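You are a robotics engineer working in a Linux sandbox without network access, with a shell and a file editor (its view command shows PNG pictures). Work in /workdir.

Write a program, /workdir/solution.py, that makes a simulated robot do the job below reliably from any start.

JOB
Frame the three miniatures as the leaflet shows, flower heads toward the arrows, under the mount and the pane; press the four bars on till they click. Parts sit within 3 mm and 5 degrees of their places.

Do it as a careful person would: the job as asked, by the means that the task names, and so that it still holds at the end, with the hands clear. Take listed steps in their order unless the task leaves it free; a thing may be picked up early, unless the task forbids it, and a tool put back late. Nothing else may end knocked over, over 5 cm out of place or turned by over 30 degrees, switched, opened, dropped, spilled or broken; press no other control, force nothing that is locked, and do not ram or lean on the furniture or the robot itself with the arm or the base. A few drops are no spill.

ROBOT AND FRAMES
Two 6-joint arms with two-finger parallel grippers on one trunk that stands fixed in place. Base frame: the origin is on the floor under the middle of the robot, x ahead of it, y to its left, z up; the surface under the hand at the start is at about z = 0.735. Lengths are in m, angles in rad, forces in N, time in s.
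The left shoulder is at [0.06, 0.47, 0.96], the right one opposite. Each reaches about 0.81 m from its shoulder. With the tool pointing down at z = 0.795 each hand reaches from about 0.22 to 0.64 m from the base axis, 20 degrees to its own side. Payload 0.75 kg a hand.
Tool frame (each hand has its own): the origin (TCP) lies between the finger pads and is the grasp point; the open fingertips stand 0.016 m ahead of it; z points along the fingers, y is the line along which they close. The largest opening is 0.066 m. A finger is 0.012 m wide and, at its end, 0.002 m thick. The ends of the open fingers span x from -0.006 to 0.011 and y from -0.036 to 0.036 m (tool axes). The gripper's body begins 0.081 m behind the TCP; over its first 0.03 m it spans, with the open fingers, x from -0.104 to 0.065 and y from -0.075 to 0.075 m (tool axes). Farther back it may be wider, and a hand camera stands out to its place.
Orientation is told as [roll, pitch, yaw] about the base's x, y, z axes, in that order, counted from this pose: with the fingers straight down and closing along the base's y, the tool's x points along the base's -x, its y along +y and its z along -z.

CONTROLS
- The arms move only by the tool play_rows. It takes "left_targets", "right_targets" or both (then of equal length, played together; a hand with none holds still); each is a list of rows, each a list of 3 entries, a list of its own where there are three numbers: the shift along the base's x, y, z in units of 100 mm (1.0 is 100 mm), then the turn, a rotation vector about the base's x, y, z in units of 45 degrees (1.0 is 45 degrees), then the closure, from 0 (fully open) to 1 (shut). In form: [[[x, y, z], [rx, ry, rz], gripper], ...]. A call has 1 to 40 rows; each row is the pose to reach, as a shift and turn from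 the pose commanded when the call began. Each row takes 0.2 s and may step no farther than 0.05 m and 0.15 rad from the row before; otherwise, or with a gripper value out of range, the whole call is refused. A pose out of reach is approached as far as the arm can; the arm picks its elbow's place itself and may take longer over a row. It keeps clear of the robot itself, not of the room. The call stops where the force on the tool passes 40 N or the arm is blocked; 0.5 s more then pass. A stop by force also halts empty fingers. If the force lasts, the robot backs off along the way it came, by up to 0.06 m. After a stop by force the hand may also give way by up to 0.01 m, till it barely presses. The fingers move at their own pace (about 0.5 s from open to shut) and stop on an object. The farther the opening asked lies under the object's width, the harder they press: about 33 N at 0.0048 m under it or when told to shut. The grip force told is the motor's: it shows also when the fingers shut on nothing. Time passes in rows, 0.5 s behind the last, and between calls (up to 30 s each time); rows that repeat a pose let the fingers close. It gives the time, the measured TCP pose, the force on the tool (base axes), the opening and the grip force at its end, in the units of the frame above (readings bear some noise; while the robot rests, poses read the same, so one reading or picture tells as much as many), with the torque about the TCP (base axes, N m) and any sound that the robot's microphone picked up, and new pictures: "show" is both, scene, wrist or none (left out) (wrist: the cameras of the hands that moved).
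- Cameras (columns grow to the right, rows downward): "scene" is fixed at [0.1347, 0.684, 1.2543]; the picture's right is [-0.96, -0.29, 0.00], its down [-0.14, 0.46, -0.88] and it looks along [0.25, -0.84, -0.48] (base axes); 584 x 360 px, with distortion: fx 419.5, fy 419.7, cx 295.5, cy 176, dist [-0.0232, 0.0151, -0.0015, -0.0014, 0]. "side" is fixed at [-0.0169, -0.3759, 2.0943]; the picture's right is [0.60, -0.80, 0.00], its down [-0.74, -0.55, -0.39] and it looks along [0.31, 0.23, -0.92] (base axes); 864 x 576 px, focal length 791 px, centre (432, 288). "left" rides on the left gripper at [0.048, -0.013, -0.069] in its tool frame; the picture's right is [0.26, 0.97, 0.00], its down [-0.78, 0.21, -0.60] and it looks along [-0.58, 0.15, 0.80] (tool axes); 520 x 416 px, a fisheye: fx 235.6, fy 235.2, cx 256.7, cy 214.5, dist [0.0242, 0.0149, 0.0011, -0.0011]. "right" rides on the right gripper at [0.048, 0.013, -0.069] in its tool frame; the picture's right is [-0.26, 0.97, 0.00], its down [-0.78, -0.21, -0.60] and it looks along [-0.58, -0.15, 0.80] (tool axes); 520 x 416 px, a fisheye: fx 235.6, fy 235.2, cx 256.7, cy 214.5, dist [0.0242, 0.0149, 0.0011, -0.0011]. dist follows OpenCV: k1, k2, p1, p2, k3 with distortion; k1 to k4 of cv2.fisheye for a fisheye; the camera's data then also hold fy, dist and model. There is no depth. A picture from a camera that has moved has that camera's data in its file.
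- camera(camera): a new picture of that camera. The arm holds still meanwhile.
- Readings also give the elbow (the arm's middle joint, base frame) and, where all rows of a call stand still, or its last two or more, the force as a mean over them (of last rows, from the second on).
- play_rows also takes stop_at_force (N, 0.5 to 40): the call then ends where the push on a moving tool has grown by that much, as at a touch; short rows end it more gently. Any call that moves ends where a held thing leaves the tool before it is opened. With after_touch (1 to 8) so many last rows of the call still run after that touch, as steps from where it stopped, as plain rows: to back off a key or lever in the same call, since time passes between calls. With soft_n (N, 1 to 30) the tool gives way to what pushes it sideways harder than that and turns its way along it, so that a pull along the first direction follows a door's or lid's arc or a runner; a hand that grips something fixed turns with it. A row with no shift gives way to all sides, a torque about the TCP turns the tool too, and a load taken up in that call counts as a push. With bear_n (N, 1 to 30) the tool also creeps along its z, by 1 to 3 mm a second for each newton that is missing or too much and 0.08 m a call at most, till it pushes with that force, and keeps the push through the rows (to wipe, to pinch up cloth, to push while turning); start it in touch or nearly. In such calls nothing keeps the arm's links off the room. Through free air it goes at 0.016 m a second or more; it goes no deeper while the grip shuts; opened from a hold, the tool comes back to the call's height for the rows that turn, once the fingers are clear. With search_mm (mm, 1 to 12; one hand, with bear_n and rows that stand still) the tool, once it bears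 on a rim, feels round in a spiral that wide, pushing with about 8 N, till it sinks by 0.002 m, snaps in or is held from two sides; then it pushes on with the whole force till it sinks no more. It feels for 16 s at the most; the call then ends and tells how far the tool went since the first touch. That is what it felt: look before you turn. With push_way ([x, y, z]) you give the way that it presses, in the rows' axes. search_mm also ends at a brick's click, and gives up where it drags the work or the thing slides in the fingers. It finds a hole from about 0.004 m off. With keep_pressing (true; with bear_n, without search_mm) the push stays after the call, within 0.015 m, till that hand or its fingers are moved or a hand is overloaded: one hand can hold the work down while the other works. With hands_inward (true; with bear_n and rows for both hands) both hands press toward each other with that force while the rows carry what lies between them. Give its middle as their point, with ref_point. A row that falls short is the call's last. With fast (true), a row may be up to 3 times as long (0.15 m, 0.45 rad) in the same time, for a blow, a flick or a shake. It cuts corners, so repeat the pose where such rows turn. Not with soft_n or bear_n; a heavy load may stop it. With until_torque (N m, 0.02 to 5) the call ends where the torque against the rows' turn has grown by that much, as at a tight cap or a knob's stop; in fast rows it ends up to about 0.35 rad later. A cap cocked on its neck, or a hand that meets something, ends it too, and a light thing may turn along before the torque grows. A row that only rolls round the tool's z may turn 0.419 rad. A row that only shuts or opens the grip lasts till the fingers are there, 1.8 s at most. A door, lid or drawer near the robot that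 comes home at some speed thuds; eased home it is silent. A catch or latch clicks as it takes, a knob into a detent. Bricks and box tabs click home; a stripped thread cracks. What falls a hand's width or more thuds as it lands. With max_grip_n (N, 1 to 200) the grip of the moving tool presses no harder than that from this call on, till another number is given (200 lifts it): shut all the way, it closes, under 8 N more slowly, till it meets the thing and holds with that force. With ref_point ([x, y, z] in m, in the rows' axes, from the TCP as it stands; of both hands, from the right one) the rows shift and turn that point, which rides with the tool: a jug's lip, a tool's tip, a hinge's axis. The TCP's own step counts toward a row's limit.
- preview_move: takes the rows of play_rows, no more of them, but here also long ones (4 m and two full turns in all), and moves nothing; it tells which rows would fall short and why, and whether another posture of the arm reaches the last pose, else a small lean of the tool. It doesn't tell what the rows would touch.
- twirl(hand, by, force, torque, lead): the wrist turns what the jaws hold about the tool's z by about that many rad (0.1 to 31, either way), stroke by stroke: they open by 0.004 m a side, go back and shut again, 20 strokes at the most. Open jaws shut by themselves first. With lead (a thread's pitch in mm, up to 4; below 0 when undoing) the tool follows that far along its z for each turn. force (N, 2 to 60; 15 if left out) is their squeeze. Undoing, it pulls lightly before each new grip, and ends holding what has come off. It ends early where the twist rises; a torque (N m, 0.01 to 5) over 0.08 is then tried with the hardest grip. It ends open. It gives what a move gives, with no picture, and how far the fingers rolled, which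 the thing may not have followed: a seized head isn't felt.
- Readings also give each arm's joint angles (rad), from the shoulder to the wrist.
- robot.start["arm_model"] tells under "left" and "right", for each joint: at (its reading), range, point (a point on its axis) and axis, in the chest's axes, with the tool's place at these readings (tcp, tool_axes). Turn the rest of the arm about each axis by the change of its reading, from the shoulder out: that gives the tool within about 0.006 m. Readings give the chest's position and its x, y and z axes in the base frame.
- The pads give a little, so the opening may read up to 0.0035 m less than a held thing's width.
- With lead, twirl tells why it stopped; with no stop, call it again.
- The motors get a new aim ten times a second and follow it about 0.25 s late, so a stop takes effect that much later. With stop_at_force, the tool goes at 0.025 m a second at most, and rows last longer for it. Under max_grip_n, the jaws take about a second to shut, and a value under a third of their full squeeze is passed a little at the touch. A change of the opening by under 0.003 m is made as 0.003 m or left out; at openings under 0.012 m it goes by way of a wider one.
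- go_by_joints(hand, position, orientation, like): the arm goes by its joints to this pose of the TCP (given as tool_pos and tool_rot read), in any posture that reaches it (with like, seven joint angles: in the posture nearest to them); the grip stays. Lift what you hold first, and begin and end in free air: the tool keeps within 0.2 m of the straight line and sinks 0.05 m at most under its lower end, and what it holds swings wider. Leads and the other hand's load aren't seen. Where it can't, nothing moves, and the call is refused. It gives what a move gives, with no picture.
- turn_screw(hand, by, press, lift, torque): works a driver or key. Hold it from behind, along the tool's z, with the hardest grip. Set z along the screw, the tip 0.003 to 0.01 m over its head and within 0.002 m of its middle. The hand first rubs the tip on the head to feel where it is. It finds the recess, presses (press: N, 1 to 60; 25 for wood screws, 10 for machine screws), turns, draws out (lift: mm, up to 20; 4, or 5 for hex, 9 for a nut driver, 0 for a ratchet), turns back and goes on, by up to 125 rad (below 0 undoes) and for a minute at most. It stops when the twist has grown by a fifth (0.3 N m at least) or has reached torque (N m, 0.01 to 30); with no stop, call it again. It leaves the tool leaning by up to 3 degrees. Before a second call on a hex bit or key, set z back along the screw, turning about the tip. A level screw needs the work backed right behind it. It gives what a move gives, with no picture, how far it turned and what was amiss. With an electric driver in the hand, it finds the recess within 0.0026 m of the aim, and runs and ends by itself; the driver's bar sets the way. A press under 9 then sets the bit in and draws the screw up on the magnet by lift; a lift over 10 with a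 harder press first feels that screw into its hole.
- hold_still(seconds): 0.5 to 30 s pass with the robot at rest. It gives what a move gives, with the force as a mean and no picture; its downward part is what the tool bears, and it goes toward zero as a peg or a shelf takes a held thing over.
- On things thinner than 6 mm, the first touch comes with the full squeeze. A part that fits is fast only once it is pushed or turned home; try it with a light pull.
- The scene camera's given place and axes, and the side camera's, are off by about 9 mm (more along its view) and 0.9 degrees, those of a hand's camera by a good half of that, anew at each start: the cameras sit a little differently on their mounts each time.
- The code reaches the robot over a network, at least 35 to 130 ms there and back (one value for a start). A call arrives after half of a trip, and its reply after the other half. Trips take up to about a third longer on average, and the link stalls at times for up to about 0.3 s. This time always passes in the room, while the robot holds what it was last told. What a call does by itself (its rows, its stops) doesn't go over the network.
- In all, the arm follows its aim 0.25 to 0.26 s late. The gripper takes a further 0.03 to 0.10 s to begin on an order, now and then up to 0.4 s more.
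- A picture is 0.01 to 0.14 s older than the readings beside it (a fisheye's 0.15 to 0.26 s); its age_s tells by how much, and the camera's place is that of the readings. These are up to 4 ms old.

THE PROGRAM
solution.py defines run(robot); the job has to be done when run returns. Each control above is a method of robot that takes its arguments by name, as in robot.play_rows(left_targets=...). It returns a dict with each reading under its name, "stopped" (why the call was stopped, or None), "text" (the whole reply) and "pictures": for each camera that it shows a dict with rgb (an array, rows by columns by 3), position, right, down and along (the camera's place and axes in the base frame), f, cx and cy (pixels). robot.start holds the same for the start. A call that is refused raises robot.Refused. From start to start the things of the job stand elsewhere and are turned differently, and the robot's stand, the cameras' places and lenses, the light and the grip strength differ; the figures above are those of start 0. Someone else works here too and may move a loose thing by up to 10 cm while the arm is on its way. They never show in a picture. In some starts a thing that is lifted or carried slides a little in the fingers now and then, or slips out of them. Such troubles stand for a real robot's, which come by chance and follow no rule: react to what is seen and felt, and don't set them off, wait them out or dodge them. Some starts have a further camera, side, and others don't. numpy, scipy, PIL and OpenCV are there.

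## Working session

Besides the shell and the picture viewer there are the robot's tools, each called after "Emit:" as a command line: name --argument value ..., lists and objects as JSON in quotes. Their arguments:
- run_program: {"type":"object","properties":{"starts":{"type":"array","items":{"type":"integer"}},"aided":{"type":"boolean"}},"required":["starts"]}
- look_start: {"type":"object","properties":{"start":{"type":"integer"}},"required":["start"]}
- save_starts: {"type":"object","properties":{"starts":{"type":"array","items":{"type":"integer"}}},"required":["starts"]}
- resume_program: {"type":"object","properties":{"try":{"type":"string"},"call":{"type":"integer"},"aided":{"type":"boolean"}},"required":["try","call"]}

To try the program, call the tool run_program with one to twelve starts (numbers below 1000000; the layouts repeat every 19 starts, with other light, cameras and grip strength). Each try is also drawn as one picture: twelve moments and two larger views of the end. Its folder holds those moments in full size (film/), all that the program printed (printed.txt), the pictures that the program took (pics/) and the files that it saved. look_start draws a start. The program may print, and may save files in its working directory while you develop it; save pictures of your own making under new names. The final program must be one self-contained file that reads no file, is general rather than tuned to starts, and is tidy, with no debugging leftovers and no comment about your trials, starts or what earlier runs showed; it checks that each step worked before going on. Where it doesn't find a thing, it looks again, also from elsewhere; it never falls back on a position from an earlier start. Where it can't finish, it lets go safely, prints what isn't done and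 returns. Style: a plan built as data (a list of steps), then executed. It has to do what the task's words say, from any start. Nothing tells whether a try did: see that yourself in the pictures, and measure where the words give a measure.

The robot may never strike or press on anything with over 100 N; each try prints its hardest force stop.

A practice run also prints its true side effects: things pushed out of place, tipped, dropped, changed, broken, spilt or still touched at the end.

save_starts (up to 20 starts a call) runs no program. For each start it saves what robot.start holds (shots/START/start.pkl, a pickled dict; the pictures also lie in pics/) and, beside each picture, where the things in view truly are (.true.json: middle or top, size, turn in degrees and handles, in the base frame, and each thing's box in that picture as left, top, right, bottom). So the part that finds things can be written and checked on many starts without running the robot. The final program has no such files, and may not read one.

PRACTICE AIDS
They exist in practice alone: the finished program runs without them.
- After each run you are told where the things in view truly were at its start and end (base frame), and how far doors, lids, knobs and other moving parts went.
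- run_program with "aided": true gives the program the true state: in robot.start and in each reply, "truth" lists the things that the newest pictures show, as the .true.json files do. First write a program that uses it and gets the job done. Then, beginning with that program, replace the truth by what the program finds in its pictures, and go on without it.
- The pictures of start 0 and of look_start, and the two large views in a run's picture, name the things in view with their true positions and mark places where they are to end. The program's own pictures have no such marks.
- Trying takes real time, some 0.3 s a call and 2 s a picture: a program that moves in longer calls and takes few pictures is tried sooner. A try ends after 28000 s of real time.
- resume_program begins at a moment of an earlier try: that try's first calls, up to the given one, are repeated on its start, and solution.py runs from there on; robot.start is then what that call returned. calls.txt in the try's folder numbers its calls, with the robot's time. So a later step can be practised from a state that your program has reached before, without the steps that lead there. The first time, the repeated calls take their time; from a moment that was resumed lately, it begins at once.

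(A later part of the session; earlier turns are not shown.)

```bash
cd /workdir; cp solution.py w/final_039.py; ls runs/039_start256 runs/039_start256/film; ls runs/039_start256/pics | wc -l; cat runs/039_start256/printed.txt; tail -30 runs/039_start256/calls.txt
```

```text
runs/039_start256:
calls.txt
film
film.png
pics
printed.txt
solution.py

runs/039_start256/film:
00_0s.png
01_78s.png
02_131s.png
03_187s.png
04_234s.png
05_351s.png
06_437s.png
07_599s.png
08_748s.png
09_1038s.png
10_1217s.png
11_1359s.png
620
lay the yellow miniature in: the yellow miniature slid in the jaws
lay the yellow miniature in: the yellow miniature slipped out of the left hand
feel that the pane lies flat: the pane lies on the rim
lay the pane in: the pane moved as the fingers came down
find the parts: not found: pane
find the parts: not found: pane
find the parts: not found: pane
Not done: find the parts; lay the pane in; feel that the pane lies flat; lay the first long bar in; press the first long bar on; lay the second long bar in; press the second long bar on; lay the first short bar in; press the first short bar on; lay the second short bar in; press the second short bar on
726 1281.6 s camera
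727 1288.0 s play_rows
728 1293.2 s play_rows
729 1293.3 s camera
730 1294.4 s hold_still
731 1294.5 s camera
732 1301.0 s play_rows
733 1301.1 s camera
734 1306.5 s play_rows
735 1306.5 s camera
736 1311.3 s play_rows
737 1311.4 s camera
738 1317.4 s play_rows
739 1317.5 s camera
740 1324.9 s play_rows
741 1329.8 s play_rows
742 1329.8 s camera
743 1330.9 s hold_still
744 1331.0 s camera
745 1337.1 s play_rows
746 1337.2 s camera
747 1343.5 s play_rows
748 1343.6 s camera
749 1344.7 s hold_still
750 1344.8 s camera
751 1350.7 s play_rows
752 1350.8 s camera
753 1351.9 s hold_still
754 1352.0 s camera
755 1358.6 s play_rows
```

View /workdir/runs/039_start256/film.png

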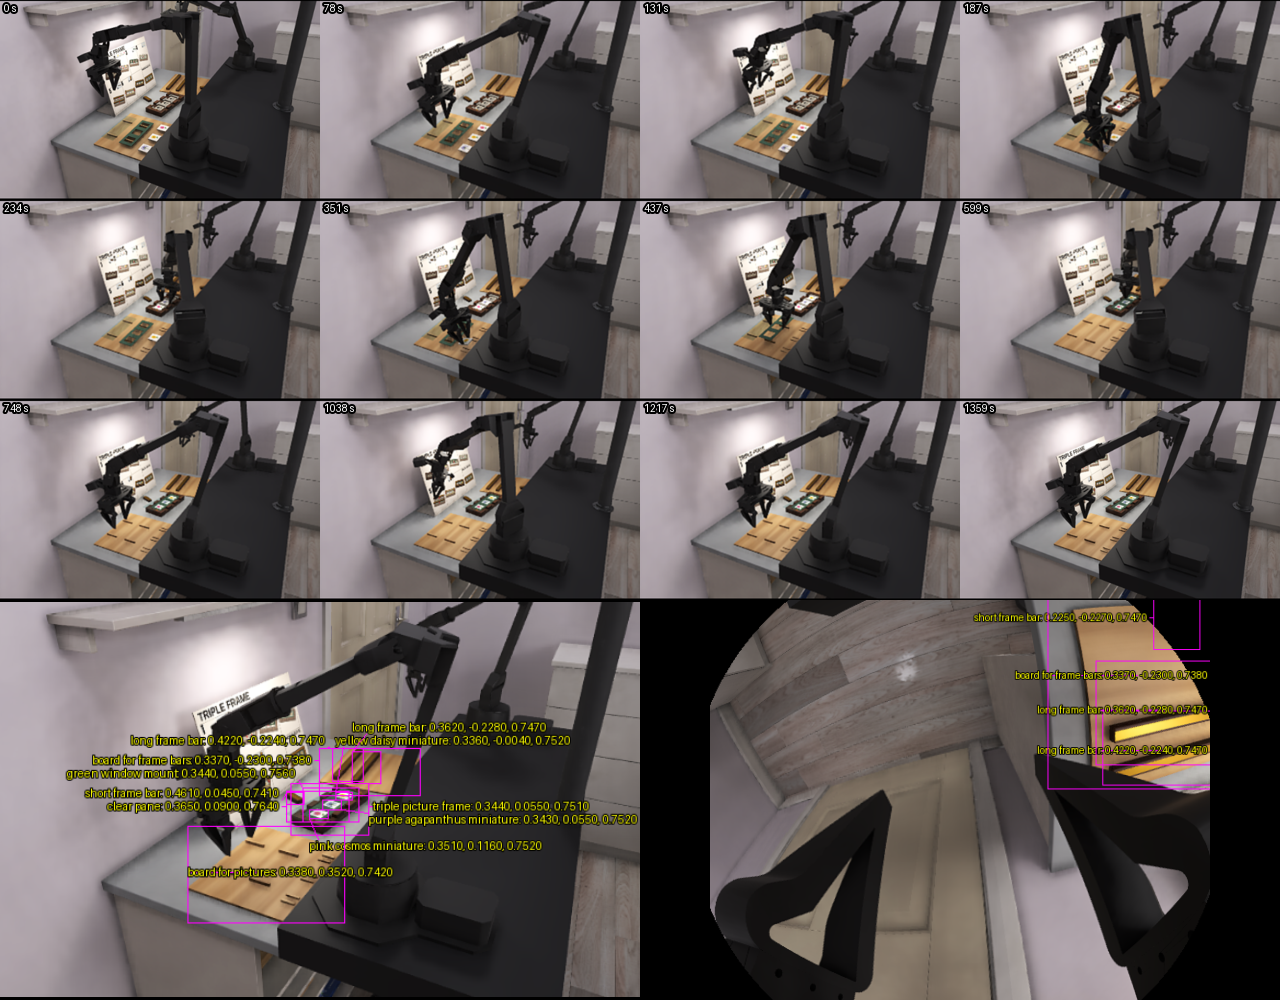

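View /workdir/runs/039_start257/film.png

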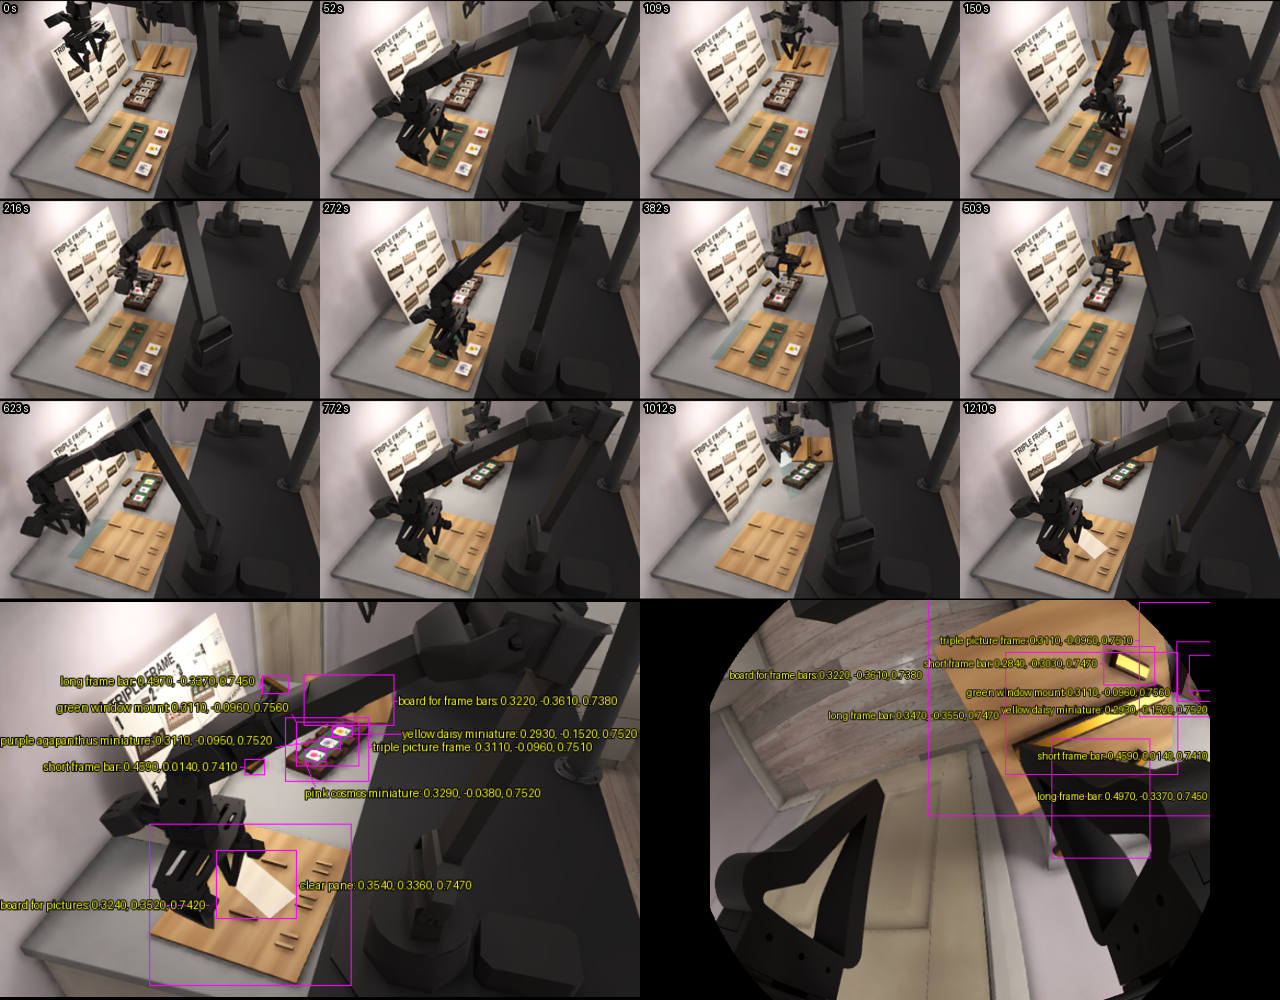

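```bash
cd /workdir; sed -n 560,1130p solution.py
```

```text
        offset = across[4:-4] + 0.25 * (before - after) / np.minimum(before - 2 * here + after, -1e-6)
        best = np.argsort(-(here * peak), 1)[:, :3]
        return np.take_along_axis(offset, best, 1), np.take_along_axis(here * peak, best, 1)

    def refine(self, shape, at, expected, doubt, hiders=(), reaches=(5, 3, 2), least=3.0):
        """Moves the shape onto the edges near it, weighed against where it was expected."""
        prior = inv(doubt)
        for reach in reaches:
            index, pixels, normal, contrast, weight = self.edges(shape, at, hiders)
            if len(index) < 8:
                return Fit(at, np.zeros((6, 6)), 0, 0.0, 0.0, 9.0)
            offsets, strength = self.steps(pixels, normal, contrast, reach, least)
            trust = np.minimum(strength / (4 * least), 1) * np.sqrt(strength / (strength[:, :1] + 1e-6))
            for scale in reach * np.array([0.6, 0.4, 0.3, 0.25]):
                now, rates = self.rates(at, shape.points[index])
                rows = (normal[:, None] @ rates)[:, 0]
                misses = offsets - ((now - pixels) * normal).sum(1, keepdims=True)
                votes = trust / (1 + (misses / scale) ** 2) ** 2
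                miss = np.take_along_axis(misses, votes.argmax(1)[:, None], 1)[:, 0]
                pull = rows.T * (weight * votes.max(1)) / (0.6 + scale / 2) ** 2
                information = pull @ rows
                step = np.linalg.solve(information + prior, pull @ miss - prior @ six_of(inv(expected) @ at))
                at = at @ motion(step)
        good = (np.abs(miss) < 1) & (votes.max(1) > 0.02)
        error = float(np.sqrt(np.mean(miss[good] ** 2))) if good.any() else 9.0
        found, across = weight[good].sum(), weight * (np.abs(shape.along[index, 0]) < 0.5)
        crosswise = (across[good].sum() + 3) / (across.sum() + 3)
        return Fit(at, information, int(found), found / weight.sum(), crosswise, error)

    def guesses(self, shape, at, doubt, hiders, least, count=5):
        """The poses within the doubt that match the picture's coarse edges best."""
        index, pixels, normal, contrast, _ = self.edges(shape, at, hiders)
        if len(index) < 8:
            return []
        some = np.unique(np.linspace(0, len(index) - 1, 160).astype(int))
        pixels, normal, contrast = pixels[some], normal[some], contrast[some]
        rates = self.rates(at, shape.points[index[some]])[1]
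        root = np.linalg.cholesky(doubt)
        _, sizes, ways = np.linalg.svd((rates @ root).reshape(-1, 6), full_matrices=False)
        sizes /= np.sqrt(len(some))
        if sizes[0] < 1.5:
            return []
        if self.slopes is None:
            soft = cv2.GaussianBlur(self.rgb, (0, 0), 1.5)
            self.slopes = np.concatenate(np.gradient(soft, axis=(1, 0)), 2) * self.clear[..., None]
        trials = int(np.clip(3 * np.prod(np.maximum(1, 1.5 * sizes)), 200, 12000))
        draws = 1.25 * np.random.default_rng(0).standard_normal((trials, 6)) * (sizes > 1.2)
        moves = draws @ ways @ root.T
        spots = np.rint(pixels + np.einsum("nij,mj->mni", rates, moves)).astype(int)
        height, width = self.clear.shape
        wanted = (normal[:, :, None] * unit(contrast)[:, None]).reshape(-1, 6).astype(np.float32)
        slopes = self.slopes[spots[..., 1].clip(0, height - 1), spots[..., 0].clip(0, width - 1)]
        score = np.tanh(np.einsum("mnk,nk->mn", slopes, wanted) / (2.5 * least)).mean(1) - 0.004 * (draws ** 2).sum(1)
        chosen = []
        for k in np.argsort(-score)[:60]:
            if all(norm((draws[k] - draws[j]) * sizes) > 4 for j in chosen):
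                chosen.append(k)
        return [at @ motion(moves[k]) for k in chosen[:count]]

    def fit(self, shape, expected, doubt, hiders=(), least=3.0, start=None):
        """The best fit of a shape that is expected at a pose in the camera, with a covariance."""
        if start is None:
            starts = [expected] + self.guesses(shape, expected, doubt, hiders, least)
            fits = [self.refine(shape, at, expected, doubt, hiders, least=least) for at in starts]
            start = max(fits, key=lambda fit: fit.merit).pose
        return self.refine(shape, start, expected, doubt, hiders, (2, 2), least)

    def likenesses(self, shape, at, hiders):
        """The samples in sight, and how well the picture agrees with each."""
        index, pixels, normal, contrast, _ = self.edges(shape, at, hiders)
        if not len(index):
            return index, np.zeros(0)
        inner, outer = self.logs_at(np.stack([pixels + 2.5 * normal, pixels - 2.5 * normal]))
        return index, shape.likeness(inner - outer, contrast)

    def sides(self, shape, at, hiders):
        """How well the picture agrees with the edges that face -u, +u, -v and +v, and with all of them."""
        index, likeness = self.likenesses(shape, at, hiders)
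        groups = [likeness[shape.outward[index] @ way > 0.9] for way in (-X_AXIS, X_AXIS, -Y_AXIS, Y_AXIS)]
        return np.array([np.median(group) if len(group) > 3 else 0.0 for group in groups + [likeness]])

    def ends(self, shape, at, axis):
        """Just short of both ends of a shape, and just past them: 1 if its edges show, -1 if not, 0 if out of sight."""
        verdicts = []
        for shift, way in itertools.product((0, 22 * MM), (-axis, axis)):
            index, likeness = self.likenesses(shape, at @ pose(shift * way), ())
            last = (shape.points[index] @ way + 18 * MM > shape.size @ axis) & (np.abs(shape.along[index] @ way) > 0.5)
            verdicts.append(0 if last.sum() < 3 else 1 if np.median(likeness[last]) > 0.45 else -1)
        return verdicts[:2], verdicts[2:]

    def surface(self, at, *ranges):
        """A lattice of points on a thing, and the logarithms of their colours."""
        points = lattice(*ranges).reshape(-1, 3)
        return points, self.logs_at(self.project(carry(at, points))[None])[0]

    def ink(self, at, half):
        """Points on a white square, and the hues printed there."""
        side = np.linspace(-half, half, 21)
        points, logs = self.surface(at, side, side, [0.0])
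        ink = logs - logs[logs.sum(1) >= np.percentile(logs.sum(1), 70)].mean(0)
        return points, ink - ink.mean(1, keepdims=True)

    def scan(self, shape, camera, rest, yaws, low, high, count=6):
        """The poses that match best, of a shape that lies in some place and turn on a part of the table."""
        step = np.clip(shape.size[:2].max() / 10, 2.5 * MM, 4 * MM)
        cells = np.ceil((high - low) / step / 8).astype(int)
        coarse, fine = (np.stack(np.meshgrid(*(start + (np.arange(n * split) + 0.5) * step * 8 / split
                                               for start, n in zip(low, cells)), [0.0]), -1)[:, :, 0]
                        for split in (1, 8))
        logs = np.where(self.clear[..., None], self.logs, np.nan)
        into, to_eye = inv(camera), (camera[:3, 3] - fine).astype(np.float32)

        def chart(point):
            pixels = cv2.resize(self.project(carry(into, coarse + point)).astype(np.float32), tuple(cells * 8))
            return cv2.remap(logs, pixels, None, cv2.INTER_NEAREST, borderMode=cv2.BORDER_REPLICATE)

        some = np.unique(np.linspace(0, len(shape.points) - 1, 40).astype(int))
        scores = np.zeros((len(yaws), *fine.shape[:2]), np.float32)
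        for score, yaw in zip(scores, yaws):
            at = flat(0, 0, 0, yaw) @ rest
            for k, point, outward in zip(some, carry(at, shape.points[some]), shape.outward[some] @ at[:3, :3].T):
                rise = chart(point - 0.8 * step * outward) - chart(point + 0.8 * step * outward)
                likeness = shape.likeness(rise, shape.outline[k])
                if (shape.crease[k] != shape.outline[k]).any():
                    walled = to_eye @ outward.astype(np.float32) > point @ outward
                    likeness = np.where(walled, shape.likeness(rise, shape.crease[k]), likeness)
                score += cv2.patchNaNs(likeness.astype(np.float32), 0)
        best, poses = scores.max(0), []
        for _ in range(count):
            cell = np.unravel_index(best.argmax(), best.shape)
            poses.append(flat(*fine[cell], yaws[scores[:, cell[0], cell[1]].argmax()]) @ rest)
            best[norm(fine - fine[cell], axis=2) < 5 * step] = -np.inf
        return poses


# ---------------------------------------------------------------- the arms

FULL_OPENING = 66 * MM
POINTING_DOWN = np.diag([-1.0, 1.0, -1.0])
JOINTS = [0, 1, 3, 4, 5, 6]


def leaning_down(yaw, lean=0.0):
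    """The tool's axes with the fingers down, turned about the vertical and leant about the closing line."""
    return turn(Z_AXIS * yaw) @ turn(Y_AXIS * lean) @ POINTING_DOWN


def heading(tool):
    return np.arctan2(-tool[0, 1], tool[1, 1])


class Chain:
    """An arm's kinematics, as its readings have them."""

    def __init__(self, start, side):
        model, chest = start["arm_model"][side], np.array(start["chest position"])
        self.home = np.array(model["at"])[JOINTS]
        self.pivots = np.array(model["point"])[JOINTS] + chest
        self.axes = unit(np.array(model["axis"])[JOINTS])
        self.ranges = np.array(model["range"])[JOINTS]
        self.tool = pose(model["tcp"] + chest, squared_up(np.array(model["tool_axes"]).T))
        self.shoulder, self.hand_length = self.pivots[1], norm(self.pivots[4] - self.tool[:3, 3])

    def wrist(self, tool):
        return tool[..., :3, 3] - self.hand_length * tool[..., :3, 2]

    def posture(self, tool):
        """Rough joint angles for a tool that points about down."""
        x, y, _ = self.wrist(tool) - self.shoulder
        bearing, way = np.arctan2(y, x), np.sign(self.axes[0, 2])
        return np.array([way * bearing, 0.75, 1.45, 0, 0.95, way * wrapped(bearing - heading(tool))])

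    def room(self, angles):
        """How far the joints stand from their nearest stop."""
        return np.minimum(angles - self.ranges[:, 0], self.ranges[:, 1] - angles).min()

    def forward(self, angles):
        """The tool's pose, and the rates of its place and turn (base axes) with the joints."""
        link, pivots, axes = np.eye(4), [], []
        for pivot, axis, angle in zip(self.pivots, self.axes, angles - self.home):
            pivots.append(carry(link, pivot))
            axes.append(link[:3, :3] @ axis)
            swing = turn(axis * angle)
            link = link @ pose(pivot - swing @ pivot, swing)
        tool = link @ self.tool
        return tool, np.vstack([np.cross(axes, tool[:3, 3] - pivots).T, np.transpose(axes)])

    def levers(self, angles):
        """The levers of the hand's weight about the joints."""
        tool, rates = self.forward(angles)
        return np.cross(rates[3:].T, tool[:3, 2])[:, 2] * self.hand_length / 2 - rates[2]

    def inverse(self, goal, angles):
        for _ in range(25):
            tool, rates = self.forward(angles)
            step = np.linalg.solve(rates.T @ rates + 1e-6 * np.eye(6), rates.T @ gap(tool, goal))
            angles = angles + step / max(1, np.abs(step).max() / 0.4)
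            if np.abs(step).max() < 1e-4:
                break
        return angles


class Arm:
    """Moves one arm in terms of its joints' readings, making up for their sag and friction.

    A joint trails its command by an amount that depends on its lever and on the way it slides. A small Kalman
    filter learns the rest: an offset of the commanded pose, each joint's local sag and each joint's friction.
    """
    SAG = np.array([0, -53, -19, -75, -20, 0]) * 1e-3
    FRICTION = np.array([2.8, 8.8, 6.7, 2, 3, 2.3]) * 1e-3
    FRICTION_BY_LEVER = np.array([0, 23.3, 0, 0, 0, 0]) * 1e-3
    LOCAL_DOUBT = np.diag((np.array([1.5, 3, 2.5, 1.5, 1.5, 1.5]) * 1e-3) ** 2)

    def __init__(self, robot, side):
        self.robot, self.side = robot, side
        self.chain = Chain(robot.start, side)
        self.closure, self.snaps = 0.0, 0
        self.take(robot.start)
        self.aim = self.chain.forward(self.angles + 0.77 * self.SAG * self.chain.levers(self.angles))[0]
        self.learnt = np.zeros(18)
        self.doubt = block_diag(spread(0.7, 0.15), self.LOCAL_DOUBT, np.diag((0.15 * self.FRICTION) ** 2))

    def take(self, reply):
        axes = Rotation.from_euler("xyz", reply[f"{self.side}_tool_rot"]).as_matrix() @ POINTING_DOWN
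        self.read = pose(reply[f"{self.side}_tool_pos"], axes)
        self.angles = self.chain.inverse(self.read, np.array(reply[f"{self.side}_joint angles"])[JOINTS])
        self.opening = reply[f"{self.side}_grip_width"]
        self.snaps += "snap" in reply["text"]
        self.reply = reply

    def trail(self, angles, ways):
        """How far the joints trail while they slide these ways, and the rates of that with the learnt values."""
        (tool, rates), levers = self.chain.forward(angles), self.chain.levers(angles)
        rows = np.hstack([-np.linalg.solve(rates, block_diag(np.eye(3), tool[:3, :3])), np.eye(6), np.diag(ways)])
        friction = self.FRICTION + self.FRICTION_BY_LEVER * abs(levers)
        return self.SAG * levers + ways * friction + rows @ self.learnt, rows

    def play(self, aims):
        """Commands the poses one after another, with rows between them. Tells whether all were played."""
        rows, last = [], self.aim
        for aim in aims:
            step = gap(last, aim)
            count = int(max(norm(step[:3]) / 0.045, norm(step[3:]) / 0.14)) + 1
            rows += [moved(last, step * k / count) for k in range(1, count + 1)]
            last = aim
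        for first in range(0, len(rows), 40):
            batch = rows[first:first + 40]
            steps = [gap(self.aim, row) for row in batch]
            targets = [[list(step[:3] * 10), list(step[3:] / (45 * DEG)), self.closure] for step in steps]
            self.take(self.robot.play_rows(**{f"{self.side}_targets": targets}))
            self.aim = batch[-1]
            if self.reply["stopped"] or "out of reach" in self.reply["text"]:
                self.aim, self.learnt[:6] = self.read, 0
                self.doubt[:6, :6] += spread(8, 1)
                return False
        return True

    def learn(self, ways, swing):
        """Learns from the joints that slid. After a wide swing they come to rest anywhere within their friction."""
        trail, rows = self.trail(self.angles, ways)
        surprise, slid = self.chain.inverse(self.aim, self.angles) - self.angles - trail, abs(ways) > 0.9
        by_tool = inv(self.chain.forward(self.angles)[1])
        noise = by_tool @ spread(0.55, 0.1) @ by_tool.T + np.diag((0.7e-3 + min(swing / 0.05, 1) * self.FRICTION) ** 2)
        gain = self.doubt @ rows[slid].T @ inv((rows @ self.doubt @ rows.T + noise)[slid][:, slid])
        self.learnt += gain @ surprise[slid]
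        self.doubt -= gain @ rows[slid] @ self.doubt

    def follow(self, path, free=True):
        """Runs through joint angles, a row each. In free air it learns from where it comes to rest."""
        swing, aims = abs(path[-1] - self.angles).max(), []
        kept = np.exp(-0.04 - swing / 0.25)
        self.learnt[6:12] *= kept
        fade(self.doubt, slice(6, 12), kept, self.LOCAL_DOUBT)
        for last, angles in zip([self.angles] + path[:-1], path):
            ways = np.clip((angles - last) / 2e-4, -1, 1)
            aims.append(self.chain.forward(angles + self.trail(angles, ways)[0])[0])
        arrived = self.play(aims + aims[-1:])
        if arrived and free:
            self.learn(ways, swing)
        return arrived


# ---------------------------------------------------------------- what is known about the scene

TABLE = 0.735
TRUNK = trunk_shape()


@dataclass(eq=False)
class Thing:
    """A thing and its pose: in the base frame, or in the frame of the hand or thing that holds it.

    `rest` is its pose when it lies over the base's origin, `slack` how far its height and tilts may differ
    from that, and `turns` the yaws to look for, with a `sketch` in place of its shape if it has one. To be known
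    in a picture, the share `whole` of its edges has to be in sight, and the share `sure` of these has to be
    found. To be followed, `enough` have to be.
    """
    name: str
    shape: Shape
    rest: np.ndarray = None
    slack: tuple = (0.3, 0.1, 0.1)
    turns: tuple = (-180, 0)
    whole: float = 0.8
    sure: float = 0.6
    enough: float = 0.55
    least: float = 3.0
    sketch: Shape = None
    pose: np.ndarray = None
    holder: object = None
    slot: slice = None
    lost_at: np.ndarray = None
    losses: int = 0
    seated: bool = False
    upsets = ()

    def now(self):
        return self.holder.now() @ self.pose if self.holder else self.pose

    def error_rates(self):
        return np.eye(6)

    @property
    def framed(self):
        return isinstance(self.holder, Thing) and not self.holder.shape.plain

    @property
    def sought(self):
        """The shape that is looked for in pictures."""
        return self.shape

    def back_in_place(self):
        """Whether it lies where it was missed."""
        return self.lost_at is not None and norm(gap(self.lost_at, self.now())[:3]) < 8 * MM

    def lying(self, shift_mm, yaw_deg):
        """The covariance of the pose of the thing, lying about a place and a yaw."""
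        height, roll, pitch = self.slack
        return spread([shift_mm, shift_mm, height], [roll, pitch, yaw_deg], inv(pose(axes=self.rest[:3, :3])))

    def recognised(self, view, fit, sides):
        """The thing's pose in the camera if it is what its shape was fitted to, otherwise None."""
        past = [view.ends(self.shape, fit.pose, axis)[1] for axis in (X_AXIS, Y_AXIS)]
        alike = (sides[:4] > 0.55).sum() >= 3 if self.shape.plain or self.shape.glassy else sides[4] > 0.72
        return fit.pose if alike and np.max(past) < 1 else None

    def confirmed(self, view, fit):
        """Whether the fit to a close picture bears out that the thing lies where it is thought to."""
        return fit.crosswise > 0.5


class Scene:
    """A Kalman filter over the things' poses and over the errors of the arms' readings."""

    def __init__(self):
        self.doubt = np.zeros((0, 0))
        self.things, self.hands = [], []
        self.spanned = np.zeros((0, 3))

    def enrol(self, doubt):
        self.doubt = block_diag(self.doubt, doubt)
        return slice(len(self.doubt) - len(doubt), len(self.doubt))

    def put(self, thing, at, doubt, holder=None):
        """Sets a thing's pose anew, whatever was known of it before."""
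        if thing not in self.things:
            self.things.append(thing)
        thing.pose, thing.holder, thing.slot = at, holder, thing.slot or self.enrol(doubt)
        self.doubt[thing.slot] = self.doubt[:, thing.slot] = 0
        self.loosen(thing, doubt)

    def forget(self, thing):
        self.things = self.besides(thing)

    def loosen(self, thing, doubt):
        self.doubt[thing.slot, thing.slot] += doubt

    def sight(self, hand, thing):
        """A thing's pose in a hand's camera, and the rates of that pose with the filter's values."""
        rates = np.zeros((6, len(self.doubt)))
        at = thing.now()
        for body, sign in ((thing, 1), (hand, -1)):
            while body:
                rates[:, body.slot] += sign * adjoint(inv(at) @ body.now()) @ body.error_rates()
                body = body.holder
        return inv(hand.camera()) @ at, rates

    def knows(self, *things):
        return all(thing in self.things and (not isinstance(thing.holder, Thing) or self.knows(thing.holder))
                   for thing in things)

    def located(self, *things):
        """Whether it is known where the things are, be it upright or fallen over."""
        return all(any(map(self.knows, (thing, *thing.upsets))) for thing in things)

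    def inside(self, points):
        """How far points lie inside the area that the things span, which is all that is known of the table."""
        return np.minimum(points - self.spanned.min(0), self.spanned.max(0) - points)[..., :2].min(-1)

    def besides(self, *things):
        return [other for other in self.things if other not in things]

    def hiders(self, hand, thing):
        into = inv(hand.camera())
        return [(other.shape, into @ other.now()) for other in self.besides(thing)
                if not other.shape.glassy and other.shape.plain <= thing.shape.glassy]

    def match(self, hand, view, thing, extra=0, start=None):
        """Fits a thing to a picture. Gives the fit, and a function that takes it into the filter."""
        expected, rates = self.sight(hand, thing)
        doubt = rates @ self.doubt @ rates.T + spread(0.15, 0.1) + extra
        fit = view.fit(thing.sought, expected, doubt, self.hiders(hand, thing), thing.least, start)

        def accept():
            self.loosen(thing, extra)
            gain = self.doubt @ rates.T @ inv(doubt)
            self.doubt -= gain @ (doubt - inv(inv(doubt) + fit.information)) @ gain.T
            self.doubt = (self.doubt + self.doubt.T) / 2
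            self.correct(gain @ six_of(inv(expected) @ fit.pose))
        return fit, accept

    def correct(self, change):
        for thing in self.things:
            thing.pose = thing.pose @ motion(change[thing.slot])
        for hand in self.hands:
            hand.errors += change[hand.slot]
            self.doubt[hand.slot, hand.slot][:6, :6] += np.eye(6) * (0.04 * norm(change[hand.slot][:6])) ** 2

    def track(self, hand, view, thing, leeway=None):
        """Takes a picture of a thing into the filter, with some leeway if that fits better. Gives the fit, if any.

        The pictures of a held thing are all alike, so they count only where they show a change: for a short
        thing at both of its ends, since one of them alone is easily mistaken.
        """
        fit, accept = self.match(hand, view, thing)
        if leeway is not None:
            wide, accept_wide = self.match(hand, view, thing, leeway)
            if wide.merit > 1.13 * fit.merit + 1:
                fit, accept = wide, accept_wide
        if fit.found < 10 or fit.share < thing.enough:
            return None
        if thing.holder is not hand:
            accept()
        elif fit.offset(self.sight(hand, thing)[0]) > 0.35 and (fit.crosswise > 0.7 or thing.shape.size[0] > 0.05):
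            doubt = self.doubt[thing.slot, thing.slot].copy()
            accept()
            self.put(thing, thing.pose, doubt, hand)
        return fit

    def discover(self, hand, view, thing, low, high, masked, askew=False, frame=None):
        """Searches a picture for a thing on a part of the table, or on the frame. Tells whether it was found.

        A thing that lies askew may be higher than usual, and lean on something.
        """
        lean = spread([0, 0, 8], [*np.minimum(15, 0.8 / thing.shape.size[1::-1]), 0]) * askew
        camera, free, fits, thing.holder = hand.camera(), copy.copy(view), [], frame
        rest, into = (flat(0, 0, TABLE + 23 * MM), inv(frame.now())) if frame else (thing.rest, np.eye(4))
        for other in masked:
            apart = thing not in (other, other.holder)
            if apart and len(other.shape.points) and other.shape.plain <= thing.shape.plain:
                hull = carry(inv(camera) @ other.now(), other.shape.hull)
                free.clear = free.clear & ~view.lens.covered(hull, 4 * other.shape.plain)
        yaws = np.arange(*np.array(thing.turns) * DEG, min(8 * DEG, 4.5 * MM / thing.shape.size[0]))
        for at in free.scan(thing.sketch or thing.sought, camera, rest, yaws, low, high):
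            self.put(thing, into @ at, thing.lying(6, 4) + lean, frame)
            fit = self.match(hand, view, thing)[0]
            whole = free.shows(view.project(carry(fit.pose, thing.sought.points))).mean()
            if whole > thing.whole and fit.share > thing.sure:
                fits.append((fit, view.sides(thing.sought, fit.pose, self.hiders(hand, thing))))
        for fit, sides in sorted(fits, key=lambda pair: -pair[0].merit):
            at = thing.recognised(view, fit, sides)
            if at is not None:
                seen = camera @ at
                self.put(thing, into @ flat(*seen[:2, 3], 0, yaw_of(seen)) @ rest, thing.lying(100, 30) + lean, frame)
                self.match(hand, view, thing, start=at)[1]()
                return True
        self.forget(thing)
        return False


class Hand:
    """An arm with its camera, and where its tool truly is.

    The errors of its readings are six joint offsets, a shift of the shoulder, and a small rest
    at the tool that changes as the arm moves.
    """
    REST = spread(0.6, 0.25)
    holder = None

    def __init__(self, robot, scene, side):
        self.robot, self.scene, self.side = robot, scene, side
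        self.arm = Arm(robot, side)
        self.chain = self.arm.chain
        self.lens = Lens(robot.start["pictures"][side], self.arm.read)
        self.calibrated = self.lens.calibrate(robot.start["pictures"][side]["rgb"], self.arm.opening)
        self.errors = np.zeros(15)
        self.slot = scene.enrol(block_diag(np.diag((np.r_[20, 8, 8, 30, 35, 55, 3, 3, 3] * 1e-3) ** 2), self.REST))
        self.last_look, self.camera_gap, self.shunned = self.arm.read, np.zeros(3), []
        scene.hands.append(self)

    def now(self):
        tool = self.chain.forward(self.arm.angles + self.errors[:6])[0]
        return pose(self.errors[6:9]) @ tool @ motion(self.errors[9:])

    def camera(self):
        return self.now() @ self.lens.mount

    def error_rates(self):
        tool, rates = self.chain.forward(self.arm.angles + self.errors[:6])
        return np.hstack([np.kron(np.eye(2), tool[:3, :3].T) @ np.hstack([rates, np.eye(6, 3)]), np.eye(6)])

    def angles_for(self, goal, near=None):
        near = self.arm.angles if near is None else near
        goal = pose(-self.errors[6:9]) @ goal @ inv(motion(self.errors[9:]))
        return self.chain.inverse(goal, near + self.errors[:6]) - self.errors[:6]

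    def can_take(self, goal, opening):
        """Whether the tool can stand at this pose, with the joints clear of their stops and the hand of the trunk."""
        angles = self.angles_for(goal, self.chain.posture(goal))
        tool = pose(self.errors[6:9]) @ self.chain.forward(angles + self.errors[:6])[0]
        gripper = carry(self.chain.forward(angles)[0], np.vstack(gripper_points(opening)))
        return (norm(gap(tool, goal)[:3]) < 5 * MM and self.chain.room(angles) > 0.02 and angles[4] > 0.25
                and TRUNK.distance(gripper).min() > 6 * MM)

    def load(self):
        return next((thing for thing in self.scene.things if thing.holder is self), None)

    def bulk(self):
        """Points on the gripper and on what it holds, in the tool's frame."""
        load = self.load()
        return np.vstack([*gripper_points(FULL_OPENING), *([carry(load.pose, load.shape.hull)] if load else [])])

    def picture(self):
        """Takes a picture: anew, and with new readings, if the arm seems to have crept since it was last read."""
        for _ in range(3):
            reply, last_gap = self.robot.camera(camera=self.side), self.camera_gap
            picture = reply["pictures"][self.side]
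            self.arm.snaps += "snap" in reply["text"]
            self.camera_gap = gap(self.arm.read @ self.lens.nominal, camera_pose(picture))[:3]
            if norm(self.camera_gap - last_gap) < 0.5 * MM:
                break
            self.arm.take(self.robot.hold_still(seconds=0.5))
        return self.view_of(picture)

    def view_of(self, picture):
        step = gap(self.last_look, self.arm.read)
        kept = np.exp(-0.01 - norm(step[:3]) / 0.3 - norm(step[3:]) / 1.5)
        self.errors[9:] *= kept
        fade(self.scene.doubt, slice(self.slot.stop - 6, self.slot.stop), kept, self.REST)
        self.last_look = self.arm.read
        self.calibrated = self.calibrated or self.lens.calibrate(picture["rgb"], self.arm.opening)
        return View(self.lens, picture["rgb"], self.arm.opening)


# ---------------------------------------------------------------- the things of the job

LEANS = np.arange(-20, 36, 5) * DEG
HALF_TURN = flat(0, 0, 0, np.pi)
PATIENCE, PATIENCE_AFTER_FALL = 8, 3


def opening_for(width):
    return min(width + 12 * MM, FULL_OPENING)


def leaning_grips(holds):
    """The tool's poses in a thing's frame, and how awkward each is.

    Each hold has an awkwardness, a yaw, an offset along the jaws and a height for the fingertips.
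    """
    grips, costs = [], []
    for (cost, yaw, offset, tips), flip, lean in itertools.product(holds, (0, np.pi), LEANS):
```

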